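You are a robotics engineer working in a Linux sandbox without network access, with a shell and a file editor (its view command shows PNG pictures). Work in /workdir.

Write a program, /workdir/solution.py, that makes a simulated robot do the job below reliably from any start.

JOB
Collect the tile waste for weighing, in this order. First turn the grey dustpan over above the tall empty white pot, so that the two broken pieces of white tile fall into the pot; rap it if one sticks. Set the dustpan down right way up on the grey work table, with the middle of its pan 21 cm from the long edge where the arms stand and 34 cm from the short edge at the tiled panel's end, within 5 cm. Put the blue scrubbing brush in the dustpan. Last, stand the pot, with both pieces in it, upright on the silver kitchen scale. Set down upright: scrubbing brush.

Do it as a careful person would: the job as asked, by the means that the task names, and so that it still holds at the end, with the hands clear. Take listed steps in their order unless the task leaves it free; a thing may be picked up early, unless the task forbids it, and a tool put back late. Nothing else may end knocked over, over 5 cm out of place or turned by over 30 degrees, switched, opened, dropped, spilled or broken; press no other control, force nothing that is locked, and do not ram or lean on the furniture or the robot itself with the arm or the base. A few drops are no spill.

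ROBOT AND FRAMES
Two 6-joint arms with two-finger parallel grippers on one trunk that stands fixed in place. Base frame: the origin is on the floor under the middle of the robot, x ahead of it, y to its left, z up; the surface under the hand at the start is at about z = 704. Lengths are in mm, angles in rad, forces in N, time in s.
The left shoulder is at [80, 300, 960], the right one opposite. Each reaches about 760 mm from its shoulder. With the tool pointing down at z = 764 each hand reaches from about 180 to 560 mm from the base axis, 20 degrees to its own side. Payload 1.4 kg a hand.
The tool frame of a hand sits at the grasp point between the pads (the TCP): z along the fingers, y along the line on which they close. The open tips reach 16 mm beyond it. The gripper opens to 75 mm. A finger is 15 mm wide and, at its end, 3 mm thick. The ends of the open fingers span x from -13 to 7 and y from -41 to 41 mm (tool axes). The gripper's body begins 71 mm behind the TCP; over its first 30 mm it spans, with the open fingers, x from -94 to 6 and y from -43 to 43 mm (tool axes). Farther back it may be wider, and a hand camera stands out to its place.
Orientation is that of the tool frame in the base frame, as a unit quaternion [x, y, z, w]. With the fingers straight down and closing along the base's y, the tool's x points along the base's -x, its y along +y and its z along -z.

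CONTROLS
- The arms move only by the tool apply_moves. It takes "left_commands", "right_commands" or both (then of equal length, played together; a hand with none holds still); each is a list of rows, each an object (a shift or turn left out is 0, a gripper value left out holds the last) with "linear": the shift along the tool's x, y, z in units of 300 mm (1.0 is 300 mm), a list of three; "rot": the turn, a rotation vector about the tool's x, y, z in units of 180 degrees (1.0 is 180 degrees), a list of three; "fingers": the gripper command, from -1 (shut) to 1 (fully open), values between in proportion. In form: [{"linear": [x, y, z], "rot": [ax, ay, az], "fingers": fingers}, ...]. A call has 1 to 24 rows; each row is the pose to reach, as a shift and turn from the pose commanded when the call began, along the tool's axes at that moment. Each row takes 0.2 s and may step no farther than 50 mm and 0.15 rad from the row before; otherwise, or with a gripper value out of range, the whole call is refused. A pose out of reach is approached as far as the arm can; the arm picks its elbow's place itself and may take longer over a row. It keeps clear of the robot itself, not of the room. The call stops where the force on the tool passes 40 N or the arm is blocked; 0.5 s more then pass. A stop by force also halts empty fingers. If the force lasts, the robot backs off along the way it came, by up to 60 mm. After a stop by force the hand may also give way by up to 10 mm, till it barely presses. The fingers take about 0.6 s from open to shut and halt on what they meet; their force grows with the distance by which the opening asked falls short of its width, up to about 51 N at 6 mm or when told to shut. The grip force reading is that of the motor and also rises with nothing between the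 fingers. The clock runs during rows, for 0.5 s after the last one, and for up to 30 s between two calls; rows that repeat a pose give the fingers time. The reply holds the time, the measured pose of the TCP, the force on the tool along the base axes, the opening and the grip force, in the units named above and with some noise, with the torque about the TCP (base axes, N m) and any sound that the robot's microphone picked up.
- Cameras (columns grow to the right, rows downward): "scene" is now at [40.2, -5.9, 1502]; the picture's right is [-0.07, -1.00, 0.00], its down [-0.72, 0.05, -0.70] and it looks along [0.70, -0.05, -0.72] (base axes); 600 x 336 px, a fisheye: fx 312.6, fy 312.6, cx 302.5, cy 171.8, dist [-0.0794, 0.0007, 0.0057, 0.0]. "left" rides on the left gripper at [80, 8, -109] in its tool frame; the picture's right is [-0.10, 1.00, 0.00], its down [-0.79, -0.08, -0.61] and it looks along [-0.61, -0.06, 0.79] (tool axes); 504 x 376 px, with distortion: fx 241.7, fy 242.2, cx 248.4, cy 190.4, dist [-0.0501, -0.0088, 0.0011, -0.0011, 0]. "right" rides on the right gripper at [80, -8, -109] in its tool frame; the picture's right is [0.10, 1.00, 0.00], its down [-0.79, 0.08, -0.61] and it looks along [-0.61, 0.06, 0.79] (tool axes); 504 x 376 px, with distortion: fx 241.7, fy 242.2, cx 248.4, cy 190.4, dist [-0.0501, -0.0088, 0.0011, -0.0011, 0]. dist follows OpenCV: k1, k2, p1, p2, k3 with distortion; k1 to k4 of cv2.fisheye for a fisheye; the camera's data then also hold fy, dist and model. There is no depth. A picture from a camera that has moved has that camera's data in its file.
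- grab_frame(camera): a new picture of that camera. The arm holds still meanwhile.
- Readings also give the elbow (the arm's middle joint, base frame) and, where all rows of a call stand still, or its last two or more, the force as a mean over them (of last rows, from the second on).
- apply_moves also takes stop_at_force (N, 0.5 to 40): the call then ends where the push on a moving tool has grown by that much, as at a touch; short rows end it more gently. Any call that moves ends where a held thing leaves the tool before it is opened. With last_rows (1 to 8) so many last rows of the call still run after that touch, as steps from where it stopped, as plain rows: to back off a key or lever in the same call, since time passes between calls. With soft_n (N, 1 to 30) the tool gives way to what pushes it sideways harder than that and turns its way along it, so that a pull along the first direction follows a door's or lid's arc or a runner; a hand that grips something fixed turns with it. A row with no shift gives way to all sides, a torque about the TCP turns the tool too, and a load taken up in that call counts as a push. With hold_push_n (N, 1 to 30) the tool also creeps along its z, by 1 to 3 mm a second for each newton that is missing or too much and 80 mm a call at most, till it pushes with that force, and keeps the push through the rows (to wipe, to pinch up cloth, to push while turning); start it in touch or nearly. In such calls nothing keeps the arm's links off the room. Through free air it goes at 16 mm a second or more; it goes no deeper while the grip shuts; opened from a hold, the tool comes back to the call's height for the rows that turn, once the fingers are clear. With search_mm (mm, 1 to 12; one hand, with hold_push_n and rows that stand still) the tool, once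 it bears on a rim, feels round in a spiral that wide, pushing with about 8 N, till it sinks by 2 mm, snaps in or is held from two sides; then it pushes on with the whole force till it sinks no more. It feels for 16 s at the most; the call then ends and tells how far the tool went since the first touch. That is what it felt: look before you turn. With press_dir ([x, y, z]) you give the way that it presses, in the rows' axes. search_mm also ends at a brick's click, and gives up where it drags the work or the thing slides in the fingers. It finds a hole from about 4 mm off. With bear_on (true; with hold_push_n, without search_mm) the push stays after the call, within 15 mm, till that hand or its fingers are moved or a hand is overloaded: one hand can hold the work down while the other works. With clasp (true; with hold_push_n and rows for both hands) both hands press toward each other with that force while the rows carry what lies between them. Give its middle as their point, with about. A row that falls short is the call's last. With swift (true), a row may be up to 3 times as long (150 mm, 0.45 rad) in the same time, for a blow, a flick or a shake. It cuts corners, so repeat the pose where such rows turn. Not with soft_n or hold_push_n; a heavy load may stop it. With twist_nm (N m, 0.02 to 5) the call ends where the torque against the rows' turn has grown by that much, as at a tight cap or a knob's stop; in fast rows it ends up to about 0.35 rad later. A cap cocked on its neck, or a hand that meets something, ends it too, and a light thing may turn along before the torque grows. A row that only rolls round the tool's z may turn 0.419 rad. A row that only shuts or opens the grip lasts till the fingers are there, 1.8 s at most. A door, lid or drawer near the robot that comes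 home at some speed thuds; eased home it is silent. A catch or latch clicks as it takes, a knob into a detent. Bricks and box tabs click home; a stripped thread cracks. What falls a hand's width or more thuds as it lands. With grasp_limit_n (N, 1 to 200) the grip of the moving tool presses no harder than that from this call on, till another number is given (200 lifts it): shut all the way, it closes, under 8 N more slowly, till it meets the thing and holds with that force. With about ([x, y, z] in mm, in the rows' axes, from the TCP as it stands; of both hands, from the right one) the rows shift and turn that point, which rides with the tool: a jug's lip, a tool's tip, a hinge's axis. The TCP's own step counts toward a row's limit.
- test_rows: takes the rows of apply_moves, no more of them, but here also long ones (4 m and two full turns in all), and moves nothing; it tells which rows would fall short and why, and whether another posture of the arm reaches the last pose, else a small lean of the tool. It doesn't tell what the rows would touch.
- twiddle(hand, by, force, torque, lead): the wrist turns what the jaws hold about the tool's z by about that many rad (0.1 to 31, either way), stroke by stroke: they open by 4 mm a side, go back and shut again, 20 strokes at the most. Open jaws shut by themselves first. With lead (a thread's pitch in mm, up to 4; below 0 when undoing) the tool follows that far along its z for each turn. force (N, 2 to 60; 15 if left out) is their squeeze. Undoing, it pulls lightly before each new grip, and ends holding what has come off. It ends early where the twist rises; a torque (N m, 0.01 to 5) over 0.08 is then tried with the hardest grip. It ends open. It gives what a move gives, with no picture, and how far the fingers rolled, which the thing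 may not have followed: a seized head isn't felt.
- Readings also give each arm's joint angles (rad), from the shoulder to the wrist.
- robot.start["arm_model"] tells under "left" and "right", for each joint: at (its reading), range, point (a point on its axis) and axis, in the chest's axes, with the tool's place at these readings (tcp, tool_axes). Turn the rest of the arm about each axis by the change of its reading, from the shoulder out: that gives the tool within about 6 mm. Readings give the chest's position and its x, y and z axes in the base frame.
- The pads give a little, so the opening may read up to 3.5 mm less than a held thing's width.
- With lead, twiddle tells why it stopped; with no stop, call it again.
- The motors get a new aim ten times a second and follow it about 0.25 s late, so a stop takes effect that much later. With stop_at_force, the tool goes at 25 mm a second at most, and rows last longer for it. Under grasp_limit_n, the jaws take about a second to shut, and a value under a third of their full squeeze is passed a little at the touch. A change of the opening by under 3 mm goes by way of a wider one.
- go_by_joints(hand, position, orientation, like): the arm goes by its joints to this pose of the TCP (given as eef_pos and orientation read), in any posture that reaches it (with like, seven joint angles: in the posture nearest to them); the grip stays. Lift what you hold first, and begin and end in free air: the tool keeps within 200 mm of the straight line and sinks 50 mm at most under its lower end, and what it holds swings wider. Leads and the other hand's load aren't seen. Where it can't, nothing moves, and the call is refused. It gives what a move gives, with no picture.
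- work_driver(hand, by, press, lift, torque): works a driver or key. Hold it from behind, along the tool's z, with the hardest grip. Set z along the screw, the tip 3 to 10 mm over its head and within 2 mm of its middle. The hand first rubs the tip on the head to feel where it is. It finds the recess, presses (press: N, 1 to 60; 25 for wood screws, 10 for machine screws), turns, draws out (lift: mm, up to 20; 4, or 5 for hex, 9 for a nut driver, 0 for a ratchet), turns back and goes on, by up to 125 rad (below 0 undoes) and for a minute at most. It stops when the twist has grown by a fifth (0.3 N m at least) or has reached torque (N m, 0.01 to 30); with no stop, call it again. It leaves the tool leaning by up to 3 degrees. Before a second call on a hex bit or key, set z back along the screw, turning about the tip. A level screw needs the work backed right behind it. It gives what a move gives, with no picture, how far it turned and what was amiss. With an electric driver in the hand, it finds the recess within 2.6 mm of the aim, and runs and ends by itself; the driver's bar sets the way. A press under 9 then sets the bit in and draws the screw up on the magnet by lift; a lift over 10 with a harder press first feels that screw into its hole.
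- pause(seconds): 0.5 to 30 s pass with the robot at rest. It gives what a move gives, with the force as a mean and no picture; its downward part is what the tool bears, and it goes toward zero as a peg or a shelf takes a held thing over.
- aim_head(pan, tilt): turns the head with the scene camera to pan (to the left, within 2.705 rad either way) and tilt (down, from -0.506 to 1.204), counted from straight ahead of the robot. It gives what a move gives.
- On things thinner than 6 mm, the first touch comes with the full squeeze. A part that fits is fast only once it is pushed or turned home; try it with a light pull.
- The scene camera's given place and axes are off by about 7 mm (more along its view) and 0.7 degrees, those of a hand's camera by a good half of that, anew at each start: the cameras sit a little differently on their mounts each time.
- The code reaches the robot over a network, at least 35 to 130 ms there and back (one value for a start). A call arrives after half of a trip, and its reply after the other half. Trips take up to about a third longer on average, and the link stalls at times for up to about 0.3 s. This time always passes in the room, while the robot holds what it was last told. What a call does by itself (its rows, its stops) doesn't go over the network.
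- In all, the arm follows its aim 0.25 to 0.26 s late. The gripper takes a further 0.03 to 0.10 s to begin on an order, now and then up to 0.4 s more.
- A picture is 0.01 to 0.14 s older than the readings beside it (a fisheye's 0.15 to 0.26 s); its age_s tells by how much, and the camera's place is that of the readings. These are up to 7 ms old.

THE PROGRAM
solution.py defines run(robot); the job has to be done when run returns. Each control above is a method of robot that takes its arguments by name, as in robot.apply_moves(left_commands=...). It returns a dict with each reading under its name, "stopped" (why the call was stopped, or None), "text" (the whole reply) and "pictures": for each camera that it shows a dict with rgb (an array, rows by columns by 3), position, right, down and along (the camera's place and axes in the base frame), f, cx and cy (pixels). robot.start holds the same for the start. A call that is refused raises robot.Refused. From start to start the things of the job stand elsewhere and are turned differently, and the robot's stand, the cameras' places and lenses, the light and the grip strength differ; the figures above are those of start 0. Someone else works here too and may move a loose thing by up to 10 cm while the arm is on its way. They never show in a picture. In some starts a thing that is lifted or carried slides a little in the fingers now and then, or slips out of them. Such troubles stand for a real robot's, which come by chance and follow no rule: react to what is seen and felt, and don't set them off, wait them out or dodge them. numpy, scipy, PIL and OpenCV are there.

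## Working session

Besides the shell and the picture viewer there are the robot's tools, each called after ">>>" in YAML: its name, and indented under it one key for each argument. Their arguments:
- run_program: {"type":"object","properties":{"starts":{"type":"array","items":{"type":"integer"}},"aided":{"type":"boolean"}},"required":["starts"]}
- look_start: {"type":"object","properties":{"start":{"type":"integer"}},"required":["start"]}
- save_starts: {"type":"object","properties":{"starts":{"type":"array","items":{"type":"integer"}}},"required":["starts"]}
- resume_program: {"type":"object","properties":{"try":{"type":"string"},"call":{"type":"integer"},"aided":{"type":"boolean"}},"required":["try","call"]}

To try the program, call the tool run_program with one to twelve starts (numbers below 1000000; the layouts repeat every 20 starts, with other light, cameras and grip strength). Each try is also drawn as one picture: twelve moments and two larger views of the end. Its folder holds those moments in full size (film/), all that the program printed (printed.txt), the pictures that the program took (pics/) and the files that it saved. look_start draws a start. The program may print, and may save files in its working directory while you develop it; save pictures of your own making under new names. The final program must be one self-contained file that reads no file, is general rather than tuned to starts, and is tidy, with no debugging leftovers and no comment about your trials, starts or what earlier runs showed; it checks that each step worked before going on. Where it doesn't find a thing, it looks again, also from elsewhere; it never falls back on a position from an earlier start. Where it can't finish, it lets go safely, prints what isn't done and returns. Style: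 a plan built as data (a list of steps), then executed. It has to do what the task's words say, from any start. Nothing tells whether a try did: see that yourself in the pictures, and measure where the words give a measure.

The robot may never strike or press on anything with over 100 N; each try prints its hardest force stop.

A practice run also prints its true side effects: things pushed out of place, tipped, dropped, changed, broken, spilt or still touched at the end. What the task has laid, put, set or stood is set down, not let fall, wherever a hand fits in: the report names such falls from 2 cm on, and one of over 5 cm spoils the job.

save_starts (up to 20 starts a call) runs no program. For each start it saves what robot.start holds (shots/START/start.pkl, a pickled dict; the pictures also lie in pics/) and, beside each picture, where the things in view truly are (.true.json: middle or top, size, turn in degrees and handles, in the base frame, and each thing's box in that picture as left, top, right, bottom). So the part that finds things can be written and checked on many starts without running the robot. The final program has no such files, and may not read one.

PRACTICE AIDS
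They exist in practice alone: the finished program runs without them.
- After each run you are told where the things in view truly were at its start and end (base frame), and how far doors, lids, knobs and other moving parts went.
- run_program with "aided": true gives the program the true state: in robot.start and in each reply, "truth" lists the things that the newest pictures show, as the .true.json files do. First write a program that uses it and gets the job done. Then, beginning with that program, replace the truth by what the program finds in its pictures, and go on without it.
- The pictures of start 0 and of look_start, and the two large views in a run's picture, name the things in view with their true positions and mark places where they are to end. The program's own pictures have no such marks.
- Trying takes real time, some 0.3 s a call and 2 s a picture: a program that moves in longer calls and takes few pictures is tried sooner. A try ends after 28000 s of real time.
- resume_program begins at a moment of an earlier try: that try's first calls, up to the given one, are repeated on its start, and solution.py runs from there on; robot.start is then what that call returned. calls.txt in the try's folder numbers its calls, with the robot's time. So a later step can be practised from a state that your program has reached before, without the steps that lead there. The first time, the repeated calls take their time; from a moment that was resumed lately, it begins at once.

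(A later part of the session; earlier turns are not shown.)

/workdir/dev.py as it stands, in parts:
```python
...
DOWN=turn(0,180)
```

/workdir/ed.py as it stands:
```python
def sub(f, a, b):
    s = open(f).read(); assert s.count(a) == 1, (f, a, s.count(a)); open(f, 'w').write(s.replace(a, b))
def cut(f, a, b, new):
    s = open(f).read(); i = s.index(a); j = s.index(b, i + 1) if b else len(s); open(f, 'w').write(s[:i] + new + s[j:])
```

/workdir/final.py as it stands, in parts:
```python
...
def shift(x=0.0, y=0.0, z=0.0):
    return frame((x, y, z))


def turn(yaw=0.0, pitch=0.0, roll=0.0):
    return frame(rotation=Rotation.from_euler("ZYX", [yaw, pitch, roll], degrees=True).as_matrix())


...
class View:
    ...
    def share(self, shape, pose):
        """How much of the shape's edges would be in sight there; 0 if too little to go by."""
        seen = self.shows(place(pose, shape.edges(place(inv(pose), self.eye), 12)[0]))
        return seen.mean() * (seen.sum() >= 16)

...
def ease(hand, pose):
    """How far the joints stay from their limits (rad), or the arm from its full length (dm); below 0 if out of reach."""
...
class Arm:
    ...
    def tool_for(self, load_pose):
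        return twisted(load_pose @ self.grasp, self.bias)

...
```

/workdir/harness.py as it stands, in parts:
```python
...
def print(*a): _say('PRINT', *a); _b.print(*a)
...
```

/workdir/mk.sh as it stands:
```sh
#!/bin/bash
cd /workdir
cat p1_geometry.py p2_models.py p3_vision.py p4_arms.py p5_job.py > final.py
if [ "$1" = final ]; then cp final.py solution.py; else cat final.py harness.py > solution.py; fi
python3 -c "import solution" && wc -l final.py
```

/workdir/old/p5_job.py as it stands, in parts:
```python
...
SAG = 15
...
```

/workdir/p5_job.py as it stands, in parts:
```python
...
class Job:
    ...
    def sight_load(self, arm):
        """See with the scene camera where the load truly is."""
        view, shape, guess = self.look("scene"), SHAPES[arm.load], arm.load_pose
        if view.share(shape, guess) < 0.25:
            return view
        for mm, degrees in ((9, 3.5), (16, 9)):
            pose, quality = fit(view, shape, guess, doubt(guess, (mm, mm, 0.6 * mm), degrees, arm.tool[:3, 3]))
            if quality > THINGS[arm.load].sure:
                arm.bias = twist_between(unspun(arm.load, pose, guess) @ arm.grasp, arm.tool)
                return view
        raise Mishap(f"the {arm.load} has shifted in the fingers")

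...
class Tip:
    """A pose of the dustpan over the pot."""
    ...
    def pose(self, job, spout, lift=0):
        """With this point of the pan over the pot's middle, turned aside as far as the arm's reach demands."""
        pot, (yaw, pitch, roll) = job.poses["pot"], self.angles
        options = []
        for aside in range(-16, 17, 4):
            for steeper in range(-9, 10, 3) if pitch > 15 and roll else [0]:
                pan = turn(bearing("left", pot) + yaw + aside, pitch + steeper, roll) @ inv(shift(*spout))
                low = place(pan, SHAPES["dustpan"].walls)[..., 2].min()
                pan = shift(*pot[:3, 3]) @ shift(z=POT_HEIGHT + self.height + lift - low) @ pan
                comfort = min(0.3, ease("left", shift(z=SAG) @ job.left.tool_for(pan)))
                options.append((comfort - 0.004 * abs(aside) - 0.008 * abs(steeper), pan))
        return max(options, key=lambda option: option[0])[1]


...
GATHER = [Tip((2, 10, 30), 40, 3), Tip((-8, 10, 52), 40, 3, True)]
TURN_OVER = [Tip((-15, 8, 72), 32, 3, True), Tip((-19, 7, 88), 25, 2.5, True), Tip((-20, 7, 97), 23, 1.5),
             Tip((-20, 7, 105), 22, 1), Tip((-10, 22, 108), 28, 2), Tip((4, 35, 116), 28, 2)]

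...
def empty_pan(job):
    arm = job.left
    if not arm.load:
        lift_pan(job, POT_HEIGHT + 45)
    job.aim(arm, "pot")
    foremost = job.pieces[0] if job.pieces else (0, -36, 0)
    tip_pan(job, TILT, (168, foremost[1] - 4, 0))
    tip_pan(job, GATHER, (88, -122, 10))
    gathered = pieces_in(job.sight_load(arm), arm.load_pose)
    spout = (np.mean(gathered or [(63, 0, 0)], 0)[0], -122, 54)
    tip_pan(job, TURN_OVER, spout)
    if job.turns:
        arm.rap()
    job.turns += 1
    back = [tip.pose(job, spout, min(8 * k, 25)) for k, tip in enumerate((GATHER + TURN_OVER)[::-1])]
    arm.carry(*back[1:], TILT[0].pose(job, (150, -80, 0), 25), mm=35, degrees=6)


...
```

```bash
cd /workdir && grep -n -A60 "PIC 29" runs/040_start212/full.txt | cut -c1-230 | head -60; echo; grep -n -A30 "PIC 8 " runs/040_start206/full.txt | cut -c1-230
```

```text
206:  PIC 29 scene empty_pan/tip_pan/aim/sight_load ustpan [428 -57 1010] t53 | ng pot [425 -167 769] t0 | brush [489 437 746] t0 | tri [438 -167 712] t0 | quad [413 -171 719] t180
207-    fit dustpan q 0.83 sh 0.38 [476.5 -68 986.2] [-58 9.1 54 ] moved [13.5 -8.9 -6.9] 3.7
208-    fit pot q 0.61 sh 0.66 [429.6 -162.9 709.6] [0 -0.1 0.1] moved [-3.5 1.1 -0 ] 0.1
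209- 203.5 l empty_pan/tip_pan/settle/move 1 [492.7 -40.9 1118.2] [-98.9 -21.6 58 ] w 2.6 F [-1 -0 -6] lag [4 -0 20 -3 -2 0] ease 0.54 0.49 
210-      TRUE pan [-60.5 11.2 50.1] corner [41 -5 29] tri in pan [128 -230 -111] pot [6 11 -122] quad in pan [118 -241 -89] pot [-2 -12 -115]
211- 204.4 l empty_pan/tip_pan/settle/move 1 [490.4 -34.1 1137.5] [-99.3 -22.9 59.6] w 2.6 F [0 -3 -3] lag [4 -1 14 -2 -1 0] ease 0.53 0.49 
212-      TRUE pan [-60.1 9.4 51.4] corner [43 1 50] tri in pan [125 -252 -117] pot [6 11 -122] quad in pan [115 -263 -95] pot [-3 -12 -115]
213-  PIC 30 scene empty_pan/sight_load ustpan [417 -48 1025] t52 | ng pot [425 -167 769] t0 | brush [489 437 746] t0 | tri [438 -167 712] t0 | quad [413 -171 719] t180
214-    fit dustpan q 0.83 sh 0.45 [465 -59.8 999.7] [-59.6 9.5 52.3] moved [-1.7 -1.1 -2.1] 0.5
215-    pieces []
216- 207.2 l empty_pan/tip_pan/carry/move 8 [486.7 -77.3 1154.8] [-111.9 -11.9 76.8] w 2.6 F [2 -1 -2] lag [0 -1 16 -2 -2 0] ease 0.82 0.81 
217-      TRUE pan [-64.1 7.3 69.8] corner [81 52 34] tri in pan [79 -290 -18] pot [6 12 -122] quad in pan [70 -293 7] pot [-2 -13 -115]
218-  PIC 31 scene empty_pan/tip_pan/aim/sight_load ustpan [452 -73 1014] t70 | ng pot [425 -167 769] t0 | brush [489 437 746] t0 | tri [438 -167 712] t0 | quad [413 -171 719] t180
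219-    fit pot q 0.63 sh 0.75 [429.3 -161.3 709.2] [0.2 0.1 0.3] moved [-0.4 1.6 -0.4] 0.3
220- 209.8 l empty_pan/tip_pan/carry/move 8 [428.8 -105.3 1152.9] [-116.9 -0.1 90.8] w 2.6 F [6 -6 -1] lag [-0 2 13 -2 -1 0] ease 0.48 0.49 
221-      TRUE pan [-67.8 4.9 88 ] corner [95 64 30] tri in pan [57 -283 47] pot [5 12 -122] quad in pan [50 -277 72] pot [-1 -13 -115]
222-  PIC 32 scene empty_pan/tip_pan/aim/sight_load ustpan [435 -93 1001] t88 | ng pot [425 -167 769] t0 | brush [489 437 746] t0 | tri [438 -167 712] t0 | quad [413 -171 719] t180
223-    fit dustpan q 0.72 sh 0.27 [481.3 -108.7 1006.2] [-67 5.1 90.2] moved [10.7 -9.8 3 ] 4.0
224- 211.1 l empty_pan/tip_pan/settle/move 2 [418.9 -95.3 1149.6] [-120 0.2 88.6] w 2.6 F [3 -6 -2] lag [2 3 12 -2 -1 0] ease 0.50 0.51 
225-      TRUE pan [-71.3 6.8 87 ] corner [71 46 22] tri in pan [83 -275 27] pot [4 12 -122] quad in pan [78 -270 52] pot [-0 -13 -115]
226- 212.9 l empty_pan/tip_pan/carry/move 6 [388.3 -103.8 1151 ] [-121.1 5.8 95.5] w 2.6 F [1 -1 0] lag [1 -0 4 -2 -0 0] ease 0.32 0.34 
227-      TRUE pan [-72.3 5.6 95 ] corner [78 53 31] tri in pan [74 -277 55] pot [4 12 -122] quad in pan [70 -269 79] pot [0 -13 -115]
228- 217.4 l empty_pan/tip_pan/carry/move 19 [371.8 -109.1 1120.3] [-136.2 12.4 99.6] w 2.6 F [1 -2 -1] lag [-2 3 16 -3 -2 -0] ease 0.23 0.23 
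229-      TRUE pan [-88.5 6.3 100.1] corner [85 41 -2] tri in pan [62 -244 51] pot [0 13 -122] quad in pan [65 -232 74] pot [4 -12 -115]
230- 221.1 l empty_pan/tip_pan/carry/move 15 [363.4 -185.8 1176.3] [-113.7 21.7 94.2] w 2.6 F [-3 11 -4] lag [1 -2 3 0 -0 1] ease 0.03 0.02 
231-      TRUE pan [-63.5 17.2 108.9] corner [93 57 53] tri in pan [101 -290 106] pot [6 12 -122] quad in pan [92 -278 127] pot [-2 -13 -115]
232- 222.7 l empty_pan/tip_pan/carry/move 10 [370.9 -215.4 1169.9] [-112.3 26.7 89.6] w 2.6 F [-1 8 -4] lag [2 -10 -2 3 -2 1] ease 0.03 -0.04 left hand out of reach, approached as far as the arm can: row 5 (row 5: joint 6 at its e
233-      TRUE pan [-59.7 23.1 110.7] corner [91 56 43] tri in pan [120 -279 108] pot [7 11 -122] quad in pan [109 -268 129] pot [-3 -12 -115]
234- 228.2 l empty_pan/carry/move 24 [495.8 44.2 1097.3] [-74.9 -28.7 38 ] w 2.6 F [-1 2 -6] lag [2 -6 23 1 -3 1] ease 0.39 0.27 
235-      TRUE pan [-47.9 14.1 32.4] corner [14 11 58] tri in pan [172 -217 -147] pot [9 10 -122] quad in pan [157 -233 -132] pot [-5 -12 -115]
236- 230.2 l empty_pan/carry/move 7 [376.7 108.7 944.8] [-41.6 -44.3 -1.6] w 2.6 F [6 -4 -1] lag [5 -5 17 0 -2 1] ease 0.85 0.90 
237-      TRUE pan [-40.9 6.8 -1.6] corner [-55 -57 57] tri in pan [219 -52 -167] pot [10 9 -122] quad in pan [202 -72 -163] pot [-6 -11 -115]
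238-  PIC 33 scene review/sight_load ustpan [302 28 939] t7 | ng pot [425 -167 769] t0 | brush [489 437 746] t0
239-    fit dustpan q 0.72 sh 0.87 [332.7 9.4 902.2] [-40.8 6.9 -2 ] moved [-20.4 11.9 6.1] 7.3
240-    pieces []
241- 232.8 l place_pan/carry/move 7 [445.8 307.1 930.8] [5.8 -47.3 -10.5] w 2.6 F [-5 -0 -5] lag [13 2 36 2 -4 1] ease 0.79 0.86 
242-  PIC 34 scene place_pan/sight_load ustpan [451 186 935] t8 | ng pot [425 -167 769] t0 | brush [489 437 746] t0 | tri [438 -167 712] t0 | quad [413 -171 719] t180
243-    fit dustpan q 0.83 sh 0.93 [494 188.7 899.4] [1.2 3.5 -7 ] moved [2.1 -6.9 9 ] 5.4
244- 235.5 l place_pan/carry/move 8 [470.5 314.7 785.5] [-1.2 -52.1 -0.7] w 2.6 F [-0 0 2] lag [8 12 31 3 -3 0] ease 0.59 0.59 
245-  PIC 35 scene place_pan/sight_load ustpan [476 193 774] t1 | ng pot [425 -167 769] t0 | brush [489 437 746] t0 | tri [438 -167 712] t0 | quad [413 -171 719] t180
246-    fit dustpan q 0.80 sh 0.85 [519.4 200.4 742.1] [1.1 -0.8 -0 ] moved [0.9 2.7 0.1] 0.5
247- 236.9 l place_pan/settle/move 2 [454.4 316.1 771.1] [-2.3 -51 0.1] w 2.6 F [1 -0 1] lag [9 14 32 2 -4 0] ease 0.53 0.53 
248- 238.1 l place_pan/set_down/carry/move 3 [458.2 317 749.7] [-2.2 -52.4 -0.2] w 2.6 F [-3 -0 8] lag [7 14 25 2 -3 0] ease 0.54 0.53 
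249- 239.2 l place_pan/set_down/move 1 [465.1 317.4 748.2] [-2.5 -54.2 0.1] w 2.6 F [-2 -1 8] lag [1 14 17 2 -1 0] ease 0.55 0.54 
250- 240.4 l place_pan/set_down/fingers 2 [465.8 314.1 746.5] [-1.3 -54.5 -1.8] w 43.5 F [-2 -1 2] lag [0 18 19 3 -0 1] ease 0.55 0.54 
251- 241.8 l place_pan/set_down/move 4 [468.2 313.9 805.7] [-1 -54.5 -2.3] w 43.5 F [3 -0 -4] lag [-3 14 25 4 -0 1] ease 0.55 0.55 
252- 245.0 l review/survey/park/move 13 [231.1 577.8 980.2] [59.7 -29.6 -0.4] w 43.5 F [-2 -4 -3] lag [-9 2 39 4 -0 1] ease 0.77 0.69 
253-  PIC 36 scene review/survey ustpan [470 193 736] t0 | ng pot [425 -167 769] t0 | brush [489 437 746] t0 | quad [413 -171 719] t180
254-    find dustpan (array([513.5, 199.7, 703.1]), 0) [0.82, 0.82, 0.37, 0.35, 0.3]
255-    find brush (array([496.8, 446.9, 703.6]), 167) [0.81, 0.8, 0.68, 0.64, 0.6]
256-    find pot (array([430.6, -161.5, 709.4]), 0) [0.61, 0.6, 0.29, 0.26, 0.24]
257-    find scale (array([469.9, -364.8, 703.1]), 0) [0.88, 0.87, 0.56, 0.54, 0.31]
258- 259.7 l place_brush/pick/fingers 2 [231.1 578.4 980.7] [59.9 -29.7 -0.4] w 65.8 F [-1 -1 -0] lag [-9 1 38 4 -0 1] ease 0.77 0.69 
259- 262.5 l place_brush/pick/move 11 [501.1 448.9 861.2] [-11.9 -15 0.6] w 65.8 F [-10 -5 -1] lag [-0 11 29 3 -0 0] ease 0.63 0.55 
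260- 263.3 l place_brush/pick/move 1 [508.8 444.8 859.6] [-12.9 -15.2 -0.4] w 65.8 F [-8 -2 -1] lag [-3 11 29 4 0 0] ease 0.59 0.53 
261-  PIC 37 left place_brush/pick ustpan [470 193 736] t0 | ng pot [425 -167 769] t0 | brush [489 437 746] t0 | quad [413 -171 719] t180
262-    fit brush q 0.72 sh 0.82 [509.9 444.1 704.6] [163.1 3.6 -2.1] moved [13.1 -2.8 1 ] 5.8
263- 264.6 l place_brush/pick/move 2 [509.1 438.7 812.1] [-16.8 -17 1.2] w 65.8 F [5 2 -1] lag [-0 14 38 4 -2 -0] ease 0.82 0.79 
264- 265.4 l place_brush/pick/settle/move 1 [512.3 439.1 824 ] [-18 -19.2 2.7] w 65.8 F [7 2 -1] lag [-2 13 35 4 -1 0] ease 0.86 0.82 
265-  PIC 38 left place_brush/pick ustpan [470 193 736] t0 | ng pot [425 -167 769] t0 | brush [489 437 746] t0 | quad [413 -171 719] t180

63:  PIC 8 scene empty_pan/tip_pan/aim/sight_load ustpan [480 40 1011] t52 | ng pot [496 -73 769] t0 | brush [509 456 746] t0 | quad [505 -47 909] t52
64-    fit dustpan q 0.77 sh 0.49 [532.8 29 990.7] [-49.4 10.6 51.3] moved [4.1 0.2 -0.3] 1.2
65-    fit pot q 0.54 sh 0.68 [510.3 -76.6 706.1] [-0.3 -0 -0 ] moved [-8.1 2.4 -0.3] 0.2
66-  62.3 l empty_pan/tip_pan/settle/move 1 [544.4 78.2 1099.9] [-78.8 -14.8 54 ] w 2.6 F [8 -6 1] lag [-4 -4 28 -3 -5 0] ease 0.45 0.47 
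67-      TRUE pan [-47.9 12.4 51.9] corner [41 9 19] quad in pan [62 -89 8] pot [-22 24 64]
68-  63.2 l empty_pan/tip_pan/settle/move 1 [539.8 81.2 1113 ] [-78.6 -16.5 55.5] w 2.6 F [5 -2 -1] lag [-4 -4 25 -3 -4 0] ease 0.48 0.49 
69-      TRUE pan [-47.3 10.5 52.3] corner [46 9 36] quad in pan [62 -89 8] pot [-19 24 79]
70-  PIC 9 scene empty_pan/sight_load ustpan [471 42 1014] t53 | ng pot [496 -73 769] t0 | brush [509 456 746] t0 | quad [501 -43 913] t53
71-    fit dustpan q 0.80 sh 0.48 [523.2 32.5 997.3] [-47.8 9.5 52.5] moved [-1.5 0.4 1.4] 0.2
72-    pieces [[66.0, -89.0, 9.0]]
73-  66.0 l empty_pan/tip_pan/carry/move 8 [544.1 38.4 1126.8] [-91.5 -6.2 72.1] w 2.6 F [5 -2 -2] lag [-6 -2 31 -3 -4 -0] ease 0.84 0.83 
74-      TRUE pan [-54.4 9.7 71.7] corner [67 54 17] quad in pan [63 -89 8] pot [3 58 62]
75-  PIC 10 scene empty_pan/tip_pan/aim/sight_load ustpan [501 29 1004] t72 | ng pot [496 -73 769] t0 | brush [509 456 746] t0 | quad [545 -42 896] t72
76-    fit pot q 0.52 sh 0.78 [509.3 -77.8 706.2] [-0.6 0.1 -0 ] moved [-1 -1.1 0.1] 0.4
77-  68.4 l empty_pan/tip_pan/carry/move 7 [496.8 -3.5 1124.4] [-98.4 3.9 85.5] w 2.6 F [3 -4 -2] lag [-9 4 32 -4 -4 0] ease 0.49 0.47 
78-      TRUE pan [-59.4 8.9 89 ] corner [74 60 11] quad in pan [62 -89 8] pot [10 54 54]
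79-  PIC 11 scene empty_pan/tip_pan/aim/sight_load ustpan [485 8 992] t89 | ng pot [496 -73 769] t0 | brush [509 456 746] t0
80-    fit dustpan q 0.71 sh 0.28 [541 -8.9 995 ] [-60.4 8.3 90 ] moved [4.5 -0.6 -0.5] 2.2
81-  69.6 l empty_pan/tip_pan/settle/move 1 [489.3 7 1130.9] [-96.7 2 85.6] w 2.6 F [4 -4 -1] lag [-8 2 28 -4 -3 0] ease 0.53 0.53 
82-      TRUE pan [-57.7 7.5 88 ] corner [70 57 21]
83-  71.5 l empty_pan/tip_pan/carry/move 6 [458.5 -10.5 1134.3] [-97.9 6.3 92.4] w 2.6 F [1 -1 -0] lag [-7 -2 15 -3 -3 -0] ease 0.33 0.31 
84-      TRUE pan [-58.6 6.2 96 ] corner [75 56 33]
85-  76.0 l empty_pan/tip_pan/carry/move 19 [446.7 -20.2 1100 ] [-113.3 13 97.1] w 2.6 F [3 -4 -3] lag [-8 1 26 -3 -4 -1] ease 0.20 0.18 heard: thud
86-      TRUE pan [-74.5 8.4 103.1] corner [74 50 -2]
87-  81.2 l empty_pan/tip_pan/carry/move 22 [459.6 -104.7 1163.1] [-75.1 22.4 90.9] w 2.6 F [-4 9 -6] lag [-7 -2 9 -1 -1 -0] ease 0.03 0.01 
88-      TRUE pan [-32.9 18.8 108 ] corner [89 54 52]
89-  84.3 l empty_pan/tip_pan/carry/move 12 [475.4 -168.6 1136.5] [-93.2 39.1 82.2] w 2.6 F [-1 0 -3] lag [-8 -2 11 -0 -1 -1] ease 0.03 -0.01 
90-      TRUE pan [-42.9 36 115 ] corner [74 46 18]
91-  89.9 l empty_pan/carry/move 24 [562.8 104.4 1120.2] [-72.1 -18.2 49.9] w 2.6 F [10 -7 4] lag [-3 -2 15 -2 -2 -0] ease 0.15 0.16 
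92-      TRUE pan [-42.6 11.8 45.8] corner [56 27 55]
93-  92.7 l empty_pan/carry/move 11 [401.9 192 918.1] [-21.9 -38 0.6] w 2.6 F [5 -4 -2] lag [6 -10 15 -3 -3 -1] ease 0.84 0.84 
```

```bash
cd /workdir && python3 - <<'E'
from ed import *
sub('p5_job.py','''                comfort = min(0.3, ease("left", shift(z=SAG) @ job.left.tool_for(pan)))
                options.append((comfort - 0.004 * abs(aside) - 0.008 * abs(steeper), pan))
        return max(options, key=lambda option: option[0])[1]''','''                strain = 0.15 * np.exp(-10 * ease("left", shift(z=SAG) @ job.left.tool_for(pan)))
                options.append((strain + 0.004 * abs(aside) + 0.008 * abs(steeper), pan))
        return min(options, key=lambda option: option[0])[1]''')
sub('p5_job.py','''TURN_OVER = [Tip((-15, 8, 72), 32, 3, True), Tip((-19, 7, 88), 25, 2.5, True), Tip((-20, 7, 97), 23, 1.5),
             Tip((-20, 7, 105), 22, 1), Tip((-10, 22, 108), 28, 2), Tip((4, 35, 116), 28, 2)]''','''TURN_OVER = [Tip((-11, 8, 72), 36, 3, True), Tip((-13, 7, 88), 30, 2.5, True), Tip((-14, 7, 97), 24, 1.5),
             Tip((-14, 8, 104), 30, 1), Tip((-6, 22, 108), 36, 2), Tip((4, 35, 116), 36, 2)]''')
sub('p5_job.py','''np.mean(gathered or [(63, 0, 0)], 0)[0], -122, 54)''','''np.mean(gathered or [(63, 0, 0)], 0)[0] + 6, -122, 54)''')
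sub('p5_job.py','''if view.share(shape, guess) < 0.25:
            return view''','''if view.share(shape, guess) < 0.2:
            return view''')
E
./mk.sh; grep -n "place_brush\|PRINT\|find brush" runs/040_start211/full.txt | cut -c1-250 | head -50
```

```text
1052 final.py
8:    find brush (array([395.1, 493.4, 703.7]), 134) [0.78, 0.69, 0.66, 0.61, 0.58]
105:    find brush (array([394.5, 492.4, 704.1]), 135) [0.78, 0.77, 0.66, 0.62, 0.6]
108: 112.7 l place_brush/pick/fingers 2 [231.6 580.5 982.5] [59.9 -30 -0.3] w 66.2 F [-2 -2 -2] lag [-4 1 -2 0 -0 -0] ease 0.77 0.78 
109: 117.3 l place_brush/pick/move 20 [399.7 486.1 860.4] [135.2 -0.2 -0.4] w 66.2 F [-3 -3 2] lag [-2 -0 -2 -0 -0 -0] ease 0.31 0.31 
110: 118.2 l place_brush/pick/move 1 [401.1 486.3 860 ] [135.3 -0.2 0.2] w 66.2 F [-4 -2 0] lag [-1 -1 -2 -0 -0 0] ease 0.31 0.31 
111:  PIC 15 left place_brush/pick ustpan [473 245 736] t0 | ng pot [475 -58 769] t0 | brush [388 485 746] t0 | quad [478 -54 719] t0
113: 119.8 l place_brush/pick/move 3 [398.2 488.8 821.3] [135.4 -1.9 0.3] w 66.2 F [1 1 1] lag [-4 -2 -5 -0 1 -0] ease 0.30 0.30 
114: 120.6 l place_brush/pick/settle/move 1 [393.7 487 817.4] [135.5 -2.6 0.9] w 66.2 F [2 3 1] lag [-3 -2 -4 -0 0 -0] ease 0.30 0.30 
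115:  PIC 16 left place_brush/pick ustpan [473 245 736] t0 | ng pot [475 -58 769] t0 | brush [388 485 746] t0 | quad [478 -54 719] t0
117: 122.2 l place_brush/pick/move 3 [391.9 485.7 773.9] [135.3 -2.5 -0.7] w 66.2 F [1 1 1] lag [-4 -3 -5 0 0 -1] ease 0.30 0.31 
118:  PIC 17 left place_brush/pick ustpan [473 245 736] t0 | ng pot [475 -58 769] t0 | brush [388 485 746] t0 | quad [478 -54 719] t0
120: 123.9 l place_brush/pick/fingers 2 [390.7 484.9 772.7] [135.2 -2.5 -0.7] w 24.7 F [1 2 3] lag [-2 -2 -3 0 0 -1] ease 0.30 0.31 
121: 125.8 l place_brush/carry/move 6 [385.3 480.2 839.6] [135.2 -3 1.1] w 24.7 F [-0 0 -3] lag [4 3 8 1 -1 -1] ease 0.30 0.31 
122: 129.6 l place_brush/carry/move 20 [468.2 343.5 839.5] [88.8 -2.6 0.8] w 0.0 F [-7 -2 0] lag [0 0 0 0 0 0] ease 0.55 0.55 stopped in row 17 (left hand): the held thing left the tool; the commanded pose is now the measured one
123:PRINT Trouble: the brush left the fingers.
128:    find brush None [0.34, 0.34, 0.34, 0.32, 0.3]
130:    find brush None [0.33, 0.32, 0.32, 0.32, 0.32]
132:    find brush (array([549.3, 457.3, 704.1]), 70) [0.39, 0.37, 0.36, 0.33, 0.31]
135: 160.1 l place_brush/pick/fingers 2 [232.2 580.8 978.4] [59.8 -30.2 0 ] w 66.6 F [0 0 -0] lag [-2 -1 -0 -0 0 0] ease 0.79 0.78 
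136: 163.2 l place_brush/pick/move 11 [545.1 449.2 862.9] [70.2 -29.9 -0.5] w 66.6 F [-11 -1 -1] lag [-1 -3 -2 -0 0 0] ease 0.56 0.57 
137: 164.1 l place_brush/pick/move 1 [546.3 447.5 861.4] [70.3 -29.7 -0.5] w 66.6 F [1 0 0] lag [-2 -3 -4 0 1 0] ease 0.56 0.56 
138:  PIC 21 left place_brush/pick ustpan [473 245 736] t0 | ng pot [475 -58 769] t0 | brush [533 448 730] t106 | quad [478 -54 719] t0
142:PRINT Trouble: the brush is not where it was.
146:    find brush None [0.35, 0.35, 0.35, 0.34, 0.34]
148:    find brush None [0.34, 0.33, 0.32, 0.32, 0.29]
150:    find brush (array([552.7, 458.6, 703.5]), 70) [0.4, 0.38, 0.35, 0.34, 0.32]
153: 191.1 l place_brush/pick/fingers 2 [230.4 577.6 981.2] [59.4 -30.5 1.1] w 66.6 F [-1 -0 -0] lag [-1 -2 -0 -1 0 0] ease 0.78 0.77 
154: 194.1 l place_brush/pick/move 11 [547.8 449.6 863.2] [70.8 -29.6 -0.6] w 66.6 F [-13 -1 -1] lag [1 -2 -3 -0 0 0] ease 0.53 0.51 
155: 195.0 l place_brush/pick/move 1 [549.3 448.8 859.3] [70.3 -29.9 0.2] w 66.6 F [-5 -1 0] lag [1 -1 -3 -0 0 -0] ease 0.51 0.50 
156:  PIC 25 left place_brush/pick ustpan [473 245 736] t0 | ng pot [475 -58 769] t0 | brush [533 448 730] t106 | quad [478 -54 719] t0
160:PRINT Trouble: the brush is not where it was.
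164:    find brush None [0.35, 0.34, 0.34, 0.34, 0.32]
166:    find brush None [0.35, 0.34, 0.34, 0.34, 0.32]
168:    find brush (array([551.6, 458.1, 704 ]), 70) [0.38, 0.38, 0.36, 0.35, 0.33]
171: 220.6 l place_brush/pick/fingers 2 [232.2 580.5 976.9] [59.3 -30 0.7] w 66.6 F [-2 -1 -1] lag [-0 -1 2 -0 -0 0] ease 0.79 0.78 
172: 223.4 l place_brush/pick/move 11 [547.6 449 867.2] [70.5 -30.2 -0.9] w 66.6 F [-11 -1 -0] lag [1 -1 -3 -0 1 -0] ease 0.55 0.52 
173: 224.2 l place_brush/pick/move 1 [549.1 449.3 859 ] [69.8 -29.5 0.2] w 66.6 F [-4 0 -0] lag [0 -1 -2 0 0 -0] ease 0.51 0.51 
174:  PIC 29 left place_brush/pick ustpan [473 245 736] t0 | ng pot [475 -58 769] t0 | brush [533 448 730] t106 | quad [478 -54 719] t0
178: 226.1 l place_brush/pick/move 3 [550.7 448.1 813.3] [69.8 -28.9 0.1] w 66.6 F [-7 -2 3] lag [-1 -2 -7 -1 1 0] ease 0.60 0.59 
179: 227.0 l place_brush/pick/settle/move 1 [548.6 448.4 807.5] [70 -28.3 0.4] w 66.6 F [-1 -0 1] lag [-1 -3 -6 -1 0 0] ease 0.60 0.59 
180:  PIC 30 left place_brush/pick ustpan [473 245 736] t0 | ng pot [475 -58 769] t0 | brush [533 448 730] t106 | quad [478 -54 719] t0
184: 228.9 l place_brush/pick/move 3 [550.3 449 782.5] [70.3 -28.6 0.4] w 66.7 F [2 -1 10] lag [-3 -3 -25 -1 1 0] ease 0.63 0.65 
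185: 229.9 l place_brush/pick/settle/move 2 [543.2 452.4 777 ] [69 -29.6 2.9] w 66.8 F [-2 -1 12] lag [1 -7 -38 -3 -1 1] ease 0.65 0.69 
186: 230.8 l place_brush/pick/settle/move 1 [544.6 453.8 775.3] [69.3 -29.9 2.5] w 66.8 F [-7 -2 19] lag [5 -12 -50 -5 -2 1] ease 0.65 0.69 
187: 231.6 l place_brush/pick/settle/move 1 [545.3 453.6 774.3] [69.1 -29.7 2.7] w 67.1 F [-10 -4 22] lag [8 -17 -60 -6 -4 1] ease 0.64 0.70 
188:  PIC 31 left place_brush/pick ustpan [473 245 736] t0 | ng pot [475 -58 769] t0 | brush [534 451 732] t92 | quad [478 -54 719] t0
192:PRINT Trouble: the brush is not where it was.
197:    find brush None [0.36, 0.36, 0.35, 0.34, 0.34]
199:    find brush (array([553.8, 458.7, 703.5]), 68) [0.36, 0.35, 0.35, 0.35, 0.29]
202: 255.6 l place_brush/pick/fingers 2 [228.8 583.7 979.8] [60.4 -29.9 -0.1] w 66.4 F [-0 -1 -0] lag [1 -1 0 -0 0 0] ease 0.78 0.77 
```

```bash
cd /workdir && grep -h -B2 "brush left" runs/0[2-4]*/full.txt | grep "place_brush" | grep -v "w [12][0-9]\.[0-9] " | cut -c1-200; grep -l "brush left" runs/0[2-4]*/full.txt; cat exp2.py
```

```text
 157.0 l place_brush/carry/move 10 [524.1 279.3 864.5] [-55.6 -16.6 7.4] w 0.2 F [5 -0 0] lag [0 0 0 0 0 0] ease 0.74 0.74 stopped in row 7 (left hand): the held thing left the tool; the commanded pos
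 151.1 l place_brush/carry/move 6 [517.5 425.7 838.7] [112.5 7.9 1.6] w 0.0 F [1 1 -2] lag [3 -3 7 1 -1 -1] ease 0.37 0.37 
 343.9 l place_brush/carry/move 24 [509.9 419.3 855.9] [-88.1 10.4 0.8] w 0.0 F [1 -1 -0] lag [0 0 0 0 0 0] ease 0.41 0.41 stopped in row 3 (left hand): the held thing left the tool; the commanded pos
 169.9 l place_brush 2 [509.4 298.8 872.8] [-65.3 -24.6 7.1] w 44.1 F [-3 -1 -1] lag [-0 -4 -0 0 -1 -1] ease 0.80 0.81 
 114.7 l place_brush 2 [389.5 420.4 856 ] [86.5 -1.1 5.3] w 43.6 F [4 2 -1] lag [2 -2 4 0 -1 -0] ease 0.50 0.51 
 126.1 l place_brush 2 [426.3 306.3 863.2] [89.8 -16.7 0.8] w 44.7 F [5 0 -0] lag [-1 0 4 1 -1 0] ease 0.49 0.48 
 118.5 l place_brush 2 [538.5 303.4 856.4] [88 -2.6 -11.2] w 44.3 F [3 0 -2] lag [3 -6 10 0 -2 -1] ease 0.62 0.62 
 119.3 l place_brush 2 [372.4 345.6 861.2] [88.4 -2.1 -3.3] w 44.8 F [-3 0 -0] lag [21 -1 20 2 -1 -2] ease 0.74 0.67 
 158.0 l place_brush 2 [470 303.5 856.5] [91.9 -3.3 1.2] w 42.8 F [-5 0 -0] lag [-1 -3 -3 -0 0 -0] ease 0.49 0.49 
 192.1 l place_brush 2 [466.6 317.2 859.5] [67.5 -0.3 4.1] w 44.4 F [4 -0 -2] lag [19 -7 24 2 -2 -2] ease 0.37 0.29 
 170.7 l place_brush 2 [499.5 334.3 866.6] [-91.7 1.2 5.5] w 44.0 F [-0 -1 -1] lag [15 2 28 3 -3 -1] ease 0.48 0.48 
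 166.8 l place_brush/carry/move 20 [473.7 295.9 861.5] [83.7 -0.6 2.1] w 0.0 F [2 -0 0] lag [0 0 0 0 0 0] ease 0.43 0.43 stopped in row 16 (left hand): the held thing left the tool; the commanded pose
 124.9 l place_brush 2 [410.7 394.6 834.4] [89.9 0.6 -0.4] w 43.8 F [1 2 -1] lag [-0 -3 8 0 -1 -0] ease 0.68 0.68 
 156.5 l place_brush 2 [514 297 833.6] [87.1 -1.1 -7 ] w 44.3 F [-0 1 -1] lag [3 -2 8 1 -2 0] ease 0.63 0.62 
 188.4 l place_brush/carry/move 6 [504.9 217.5 854.2] [87.5 14.4 1.6] w 0.0 F [-1 0 -2] lag [2 -1 8 0 -1 -0] ease 0.42 0.41 
 220.6 l place_brush/carry/move 6 [500.3 190.1 838.6] [87.8 14.4 3.2] w 0.1 F [-1 0 -3] lag [2 -2 9 0 -1 0] ease 0.45 0.46 
 118.4 l place_brush/carry/move 6 [300.4 450.9 847.4] [-26.8 2.5 1.3] w 0.1 F [-0 -0 0] lag [0 0 0 0 0 0] ease 0.73 0.73 stopped in row 6 (left hand): the held thing left the tool; the commanded pose 
 153.1 l place_brush 2 [418.4 348.8 847.3] [-68.9 2.7 1.2] w 44.6 F [0 1 -0] lag [-1 0 2 0 -0 0] ease 0.65 0.64 
 173.1 l place_brush 2 [517.8 226.8 842.9] [-64.5 -24.3 8.5] w 44.3 F [2 0 -1] lag [9 -5 19 1 -3 -1] ease 0.97 0.95 
 131.5 l place_brush 2 [407 422.6 834.9] [85.8 -0.5 4.9] w 43.9 F [-1 -0 0] lag [-2 0 6 0 -1 0] ease 0.54 0.56 
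 122.0 l place_brush 2 [414.7 340.2 838.8] [89.1 -15.6 2.2] w 44.5 F [1 -1 -1] lag [7 3 7 1 -1 -0] ease 0.60 0.60 
 124.8 l place_brush 2 [513.5 320 841.9] [89.2 -2.7 -11 ] w 44.2 F [1 0 -1] lag [2 -4 2 0 -1 -0] ease 0.64 0.63 
 129.0 l place_brush 2 [406.1 375 851.7] [87.5 -1.3 -1.9] w 44.7 F [-3 -1 -0] lag [17 1 16 2 -0 -2] ease 0.68 0.62 
 179.0 l place_brush 2 [506.9 241.1 834.1] [-92.3 -13.3 11.9] w 43.5 F [4 0 -2] lag [2 -0 2 0 -1 -0] ease 0.65 0.64 
 241.9 l place_brush 2 [466.1 344.3 838.5] [91.9 -4.9 0.7] w 43.7 F [4 1 -1] lag [3 -1 5 -0 -1 0] ease 0.57 0.56 
 164.1 l place_brush 2 [454.4 328.8 843.3] [84.2 -1.4 3.1] w 43.7 F [4 1 -1] lag [3 -3 6 -0 -1 -0] ease 0.51 0.51 
 149.5 l place_brush 2 [465.2 331 851.2] [-76.1 3.1 1.2] w 43.4 F [-1 1 -0] lag [-3 -3 -1 1 -0 -0] ease 0.55 0.57 
 163.7 l place_brush 2 [464.7 333.4 843.8] [67 0.6 2.3] w 44.4 F [3 1 -2] lag [-1 -7 6 0 -1 -1] ease 0.46 0.48 
 129.0 l place_brush 2 [420.3 394 835.1] [89.3 0.7 -1.2] w 43.6 F [3 1 -2] lag [0 -3 7 1 -1 -0] ease 0.68 0.69 
 164.1 l place_brush 2 [515.6 295.2 829.3] [88.6 0.9 -6.8] w 44.1 F [3 1 0] lag [5 -1 9 1 -2 -0] ease 0.61 0.60 
 125.0 l place_brush 2 [409.7 335.6 830.1] [89.8 -16.4 3.3] w 44.2 F [4 0 -1] lag [6 3 8 1 -1 -0] ease 0.56 0.56 
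 127.8 l place_brush 2 [504.8 322.1 839.1] [89.9 -3.4 -11.2] w 43.3 F [2 0 -2] lag [1 -6 5 1 -2 -1] ease 0.63 0.63 
 186.0 l place_brush 2 [461.4 344.3 840.7] [91 -4.2 0.6] w 43.5 F [-2 -0 -1] lag [-3 -3 -3 0 -0 -0] ease 0.57 0.59 
 127.4 l place_brush 2 [462.4 326.7 839.8] [87.6 -3.1 1.2] w 44.6 F [3 0 -3] lag [2 -1 7 1 -1 -0] ease 0.56 0.57 
 131.7 l place_brush 2 [409.9 343.8 845.3] [88.9 1.3 0.3] w 44.8 F [3 0 -2] lag [1 -3 3 1 -1 -0] ease 0.65 0.67 
 163.3 l place_brush 2 [509.1 319.8 822 ] [87.6 -0.5 -7.8] w 42.4 F [2 0 -2] lag [-9 -1 1 -0 -1 2] ease 0.68 0.65 
 159.9 l place_brush 2 [405.3 385.8 838.5] [-69.8 0.8 2.2] w 43.8 F [3 1 1] lag [-2 -3 1 0 -0 -0] ease 0.73 0.74 
 164.6 l place_brush 2 [507.9 233.9 855.4] [-94.9 3.3 14.3] w 43.9 F [-4 1 -0] lag [19 -3 23 3 -3 -2] ease 0.66 0.64 
 122.2 l place_brush 2 [413.2 426 835.9] [86.3 -0.8 3.3] w 43.6 F [3 2 -1] lag [0 -3 8 1 -1 -0] ease 0.56 0.57 
 129.6 l place_brush/carry/move 20 [468.2 343.5 839.5] [88.8 -2.6 0.8] w 0.0 F [-7 -2 0] lag [0 0 0 0 0 0] ease 0.55 0.55 stopped in row 17 (left hand): the held thing left the tool; the commanded pos
 190.2 l place_brush/carry/move 23 [444.8 508.4 844.2] [-4.5 -13.7 5.5] w 0.1 F [2 1 1] lag [0 0 0 0 0 0] ease 0.81 0.81 stopped in row 3 (left hand): the held thing left the tool; the commanded pose 
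runs/022_start43/full.txt
runs/026_start121/full.txt
runs/031_start143/full.txt
runs/031_start144/full.txt
runs/031_start145/full.txt
runs/031_start146/full.txt
runs/031_start147/full.txt
runs/031_start149/full.txt
runs/031_start150/full.txt
runs/031_start152/full.txt
runs/032_start170/full.txt
runs/037_start180/full.txt
runs/037_start181/full.txt
runs/037_start182/full.txt
runs/037_start183/full.txt
runs/037_start184/full.txt
runs/037_start185/full.txt
runs/037_start186/full.txt
runs/037_start187/full.txt
runs/037_start188/full.txt
runs/037_start189/full.txt
runs/037_start190/full.txt
runs/037_start191/full.txt
runs/038_start150/full.txt
runs/038_start180/full.txt
runs/038_start181/full.txt
runs/038_start185/full.txt
runs/038_start186/full.txt
runs/038_start189/full.txt
runs/038_start191/full.txt
runs/038_start200/full.txt
runs/038_start201/full.txt
runs/038_start202/full.txt
runs/038_start203/full.txt
runs/038_start204/full.txt
runs/040_start211/full.txt
runs/040_start214/full.txt

# forced troubles: blind scene camera for some finds, slip of the brush at the wall, a rap
_mode = [None]; _cnt = Counter()
_find2 = Job.find
def _blind(s, view, name):
    if _mode[0] == 'blind':
        _cnt[name] += 1
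        lim = {'table': 1, 'scale': 2}.get(name, 99)
        if view.fisheye and _cnt[name] <= lim and 'survey' in _who() + _sys._getframe(2).f_code.co_name + _sys._getframe(1).f_code.co_name and len(s.table_views) == 0 and not (name == 'dustpan' and _cnt[name] == 1): return None
    return _find2(s, view, name)
Job.find = _blind
_carry = Arm.carry
def _c(arm, *poses, **k):
    if _mode[0] == 'slip' and arm.load == 'brush' and len(poses) == 5 and _cnt['slip'] < 1:
        _cnt['slip'] += 1; pan = _J[0].poses['dustpan']; off = _rng[0].uniform(-60, 70)
        path = route(list(poses[2:4]), 5, 3)
        end = min(path, key=lambda p: abs(place(inv(pan), p[:3, 3])[1] - 122 - off))
        _carry(arm, *poses[:3], end, **k); print('forced slip', round(off), (place(inv(pan), end[:3, 3])).round())
        arm.load = None; arm.send([{"fingers": arm.opening / 37.5 - .5}] * 2); raise Mishap('the brush left the fingers')
    return _carry(arm, *poses, **k)
Arm.carry = _c
_rng = [None]; _run2 = _run
def _run(robot):
    _rng[0] = np.random.default_rng(int(abs(robot.start['left_eef_pos'][0] * 1000)))
    _mode[0] = MODE
    _run2(robot)
```

```bash
cd /workdir && cat dev.py; ls shots | tr '\n' ' '; python3 - <<'E'
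import json,glob
for s in range(20):
    f=glob.glob(f'shots/{s}/pics/*scene.true.json')
    if not f: continue
    t=json.load(open(f[0])); t=t['things'] if isinstance(t,dict) else t
    out=[]
    for x in t:
        c=x.get('centre') or x.get('top')
        if c[1]>120 and c[0]<800 and not any(k in x['name'] for k in ('dustpan','tile piece','pot')): out.append(f"{x['name'][:14]} {[round(v) for v in c[:2]]} {x.get('size') if s==0 else ''} {x.get('turn','')}")
    print(s,' | '.join(out))
E
```

```text
exec(''.join(open(f).read() for f in ('p1_geometry.py','p2_models.py','p3_vision.py','p4_arms.py','p5_job.py')))
from data import logs
import time
np.set_printoptions(precision=1,suppress=True,linewidth=200)
def tool(r,h): return frame(r[h+'_eef_pos'],Rotation.from_quat(r[h+'_orientation']).as_matrix())
def view_of(e):
    return View(e['pic'],np.concatenate([Arm(None,h,e['r']).walls() for h in SIDE]))
def true_pose(e,n):
    t=e['known']
    if n=='dustpan': d=t['dustpan']; return on_table(*d['centre'][:2],d['yaw'])@shift(38)
    if n=='pot': return on_table(*t['mixing pot']['centre'][:2])
    if n=='brush': d=t['scrubbing brush']; return on_table(*d['centre'][:2],d['yaw'])
    if n=='scale': d=t['kitchen scale pan top']; return on_table(*d['top'][:2],d['yaw']+90)@shift(-18)
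    if n=='table': d=t['work table front strip top']['top']; return on_table(d[0]-140,d[1]+610)
def draw(v,items,scale=1,crop=None,flip=False,walls=False):
    im=cv2.resize(v.rgb[:,:,::-1].astype('u1'),None,fx=scale,fy=scale,interpolation=cv2.INTER_CUBIC)
    if walls:
        for t in v.blockers:
            for a,b in((0,1),(1,2),(2,0)):
                P=np.linspace(t[a],t[b],20); P=P[(P-v.eye)@v.axes[:,2]>10]
                for u in (v.project(P)+.5)*scale: cv2.circle(im,tuple(np.clip(u,-9,9999).astype(int)),0,(0,255,255),-1)
    for n,T,col in items:
        p=place(T,SHAPES[n].edges(place(inv(T),v.eye),5 if v.fisheye else 3)[0]); p=p[v.shows(p)]
        for u in (v.project(p)+.5)*scale: cv2.circle(im,tuple(u.astype(int)),1,col,-1)
    if crop: im=im[int(crop[1]*scale):int(crop[3]*scale),int(crop[0]*scale):int(crop[2]*scale)]
    return np.ascontiguousarray(im[::-1,::-1] if flip else im)
def sheet(ims,cols,out='pics/a.png'):
    ims=list(ims)
    while len(ims)%cols: ims.append(ims[0]*0)
    cv2.imwrite(out,np.vstack([np.hstack(ims[i:i+cols]) for i in range(0,len(ims),cols)]))
from scipy.optimize import least_squares
def pan6(t,guess):
    d=t['dustpan']; c=np.array(d['centre']); h=np.array(d['handles'][0]); top=t.get('dustpan top')
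    def res(x):
        T=twisted(guess,x*[1,1,1,.01,.01,.01])
        r=[place(T,(-38,0,32))-c,place(T,(-156,0,49))-h,[2*(tilt_of(T)-d['tilt'])],x[3:]*.02]
        if top: r.append(place(T,(0,0,5))-top['top'])
        return np.concatenate(r)
    return twisted(guess,least_squares(res,np.full(6,.01)).x*[1,1,1,.01,.01,.01])
DOWN=turn(0,180)
0 1 10 11 12 13 14 15 16 17 18 19 2 3 4 5 6 7 8 9 0 scrubbing brus [342, 474] [163.0, 63.0, 84.0]  | tiling sponge [630, 475] None 
1 scrubbing brus [520, 443]   | tiling sponge [730, 425]  
2 scrubbing brus [320, 444]   | tiling sponge [630, 425]  
3 scrubbing brus [478, 392]   | tiling sponge [730, 375]  
4 scrubbing brus [354, 495]   | tiling sponge [630, 475]  
5 scrubbing brus [503, 505]   | tiling sponge [630, 475]  
6 scrubbing brus [509, 456]   | tiling sponge [730, 425]  
7 scrubbing brus [329, 386]   | tiling sponge [630, 425]  
8 scrubbing brus [554, 377]   | tiling sponge [730, 375]  
9 scrubbing brus [413, 446]   | tiling sponge [680, 425]  
10 scrubbing brus [445, 402]   | tiling sponge [680, 375]  
11 scrubbing brus [388, 485]   | tiling sponge [680, 475]  
12 scrubbing brus [489, 437]   | tiling sponge [680, 425]  
13 scrubbing brus [534, 446]   | tiling sponge [680, 425]  
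14 scrubbing brus [456, 507]   | tiling sponge [730, 475]  
15 scrubbing brus [367, 441]   | tiling sponge [680, 425]  
16 scrubbing brus [345, 441]   | tiling sponge [680, 425]  
17 scrubbing brus [492, 430]   | tiling sponge [680, 425]  
18 scrubbing brus [455, 410]   | tiling sponge [630, 375]  
19 scrubbing brus [326, 437]   | tiling sponge [630, 425]  
```

```bash
cd /workdir && cat > x36.py <<'E'
from dev import *
# upright spot at (x,y), tool comes in leaning `lean` from vertical with heading psi, closing axis in the vertical plane
for lean in (65,80):
  for x,y in ((350,450),(420,450),(500,450),(560,450),(510,230)):
    row=[]
    for psi in range(-180,180,20):
        best=[]
        for flip in (90,-90):
            T=shift(x,y,782)@turn(psi)@turn(0,-lean)@turn(flip)@DOWN
            best.append(ease('left',T))
        row.append('%3d/%3d'%tuple(np.clip(100*np.array(best),-99,99)))
    print(lean,x,y,' '.join(row))
print(list(range(-180,180,20)))
E
python3 x36.py; grep -i -m3 "sponge" runs/040_start211/*.txt | cut -c1-200; python3 -c "
import json;t=json.load(open('shots/5/pics/000_scene.true.json'));t=t['things'] if isinstance(t,dict) else t
for x in t:
    if 'sponge' in x['name'] or 'brush' in x['name']: print(x)"
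```

```text
65 350 450 -56/-16 -11/-18 -19/ -6 -13/-48 -51/-22 -14/  6  31/-23  40/-85  46/-38  30/-27 -23/-44 -45/-11 -11/ 41 -60/ 42 -64/ 42 -13/ 17  -2/-24 -29/  0
65 420 450 -57/-81 -76/-79 -82/-64 -72/-34 -47/-51  -5/ -5  33/-47  40/-86  55/-11  34/  0   1/ -2  -3/ 23   1/ 62 -62/ 42 -64/ 42 -13/-23 -37/-38 -24/-67
65 500 450 -99/-99 -99/-99 -99/-99 -99/-99 -99/-52 -64/-28  13/-74  44/-54  66/  2  49/ 28  28/ 29  30/ 52  -2/ 62 -63/ 42 -65/  2 -45/-71 -58/-99 -99/-99
65 560 450 -99/-99 -99/-99 -99/-99 -99/-99 -99/-99 -99/-35 -26/-92  47/-39  72/  8  63/ 35  46/ 50  28/ 72  -3/ 62 -64/ 42 -66/-57 -58/-99 -99/-99 -99/-99
65 510 230 -99/-99 -99/-99 -99/-73 -88/-22 -30/-33  40/-99  50/-28  70/ 16  35/ 22  22/ 33  19/ 64 -21/ 52 -99/ 40 -39/-21 -15/-82 -68/-99 -99/-99 -99/-99
80 350 450 -20/-46 -41/-48 -49/-37 -43/-12 -24/-57 -64/-27 -18/  5  17/-37  22/-18 -37/-89 -81/-99 -99/-72 -78/-22 -34/ 17 -12/ 21  -4/-31 -35/ -2 -67/-30
80 420 450 -86/-99 -99/-99 -99/-93 -99/-64 -77/-23 -39/-46 -27/  0  14/-79  23/-22 -24/-56 -52/-57 -59/-33 -35/  7 -33/ 17 -15/  2 -34/-27 -10/-69 -54/-96
80 500 450 -99/-99 -99/-99 -99/-99 -99/-99 -99/-82 -99/-25 -24/-28  20/-18  31/ -2  -2/-22 -21/-19 -21/  0   1/ 36 -32/ 18 -17/-36 -33/-99 -88/-99 -99/-99
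80 560 450 -99/-99 -99/-99 -99/-99 -99/-99 -99/-99 -99/-70 -53/-58  26/ -1  44/ 14  14/  0   0/  3   2/ 22  24/ 48 -31/ 18 -16/-95 -91/-99 -99/-99 -99/-99
80 510 230 -99/-99 -99/-99 -99/-99 -99/-53 -68/-52  14/-83  30/  6  12/-17 -15/-28 -27/-17 -19/  8  12/ 34 -99/ 13 -40/-60 -46/-99 -97/-99 -99/-99 -99/-99
[-180, -160, -140, -120, -100, -80, -60, -40, -20, 0, 20, 40, 60, 80, 100, 120, 140, 160]
{'name': 'scrubbing brush', 'centre': [503.0, 505.0, 746.0], 'size': [163.0, 63.0, 84.0], 'yaw': 85.0, 'tilt': 0, 'foot_top_z': [704.0, 788.0], 'handles': [[502.0, 495.0, 779.0]], 'box': [82, 150, 122, 175]}
{'name': 'tiling sponge', 'centre': [630.0, 475.0, 727.0], 'corners': [[680.0, 418.0, 742.0], [657.0, 545.0, 742.0], [580.0, 532.0, 711.0], [603.0, 405.0, 742.0]], 'top_z': 749.0, 'box': [89, 119, 130, 146]}
```

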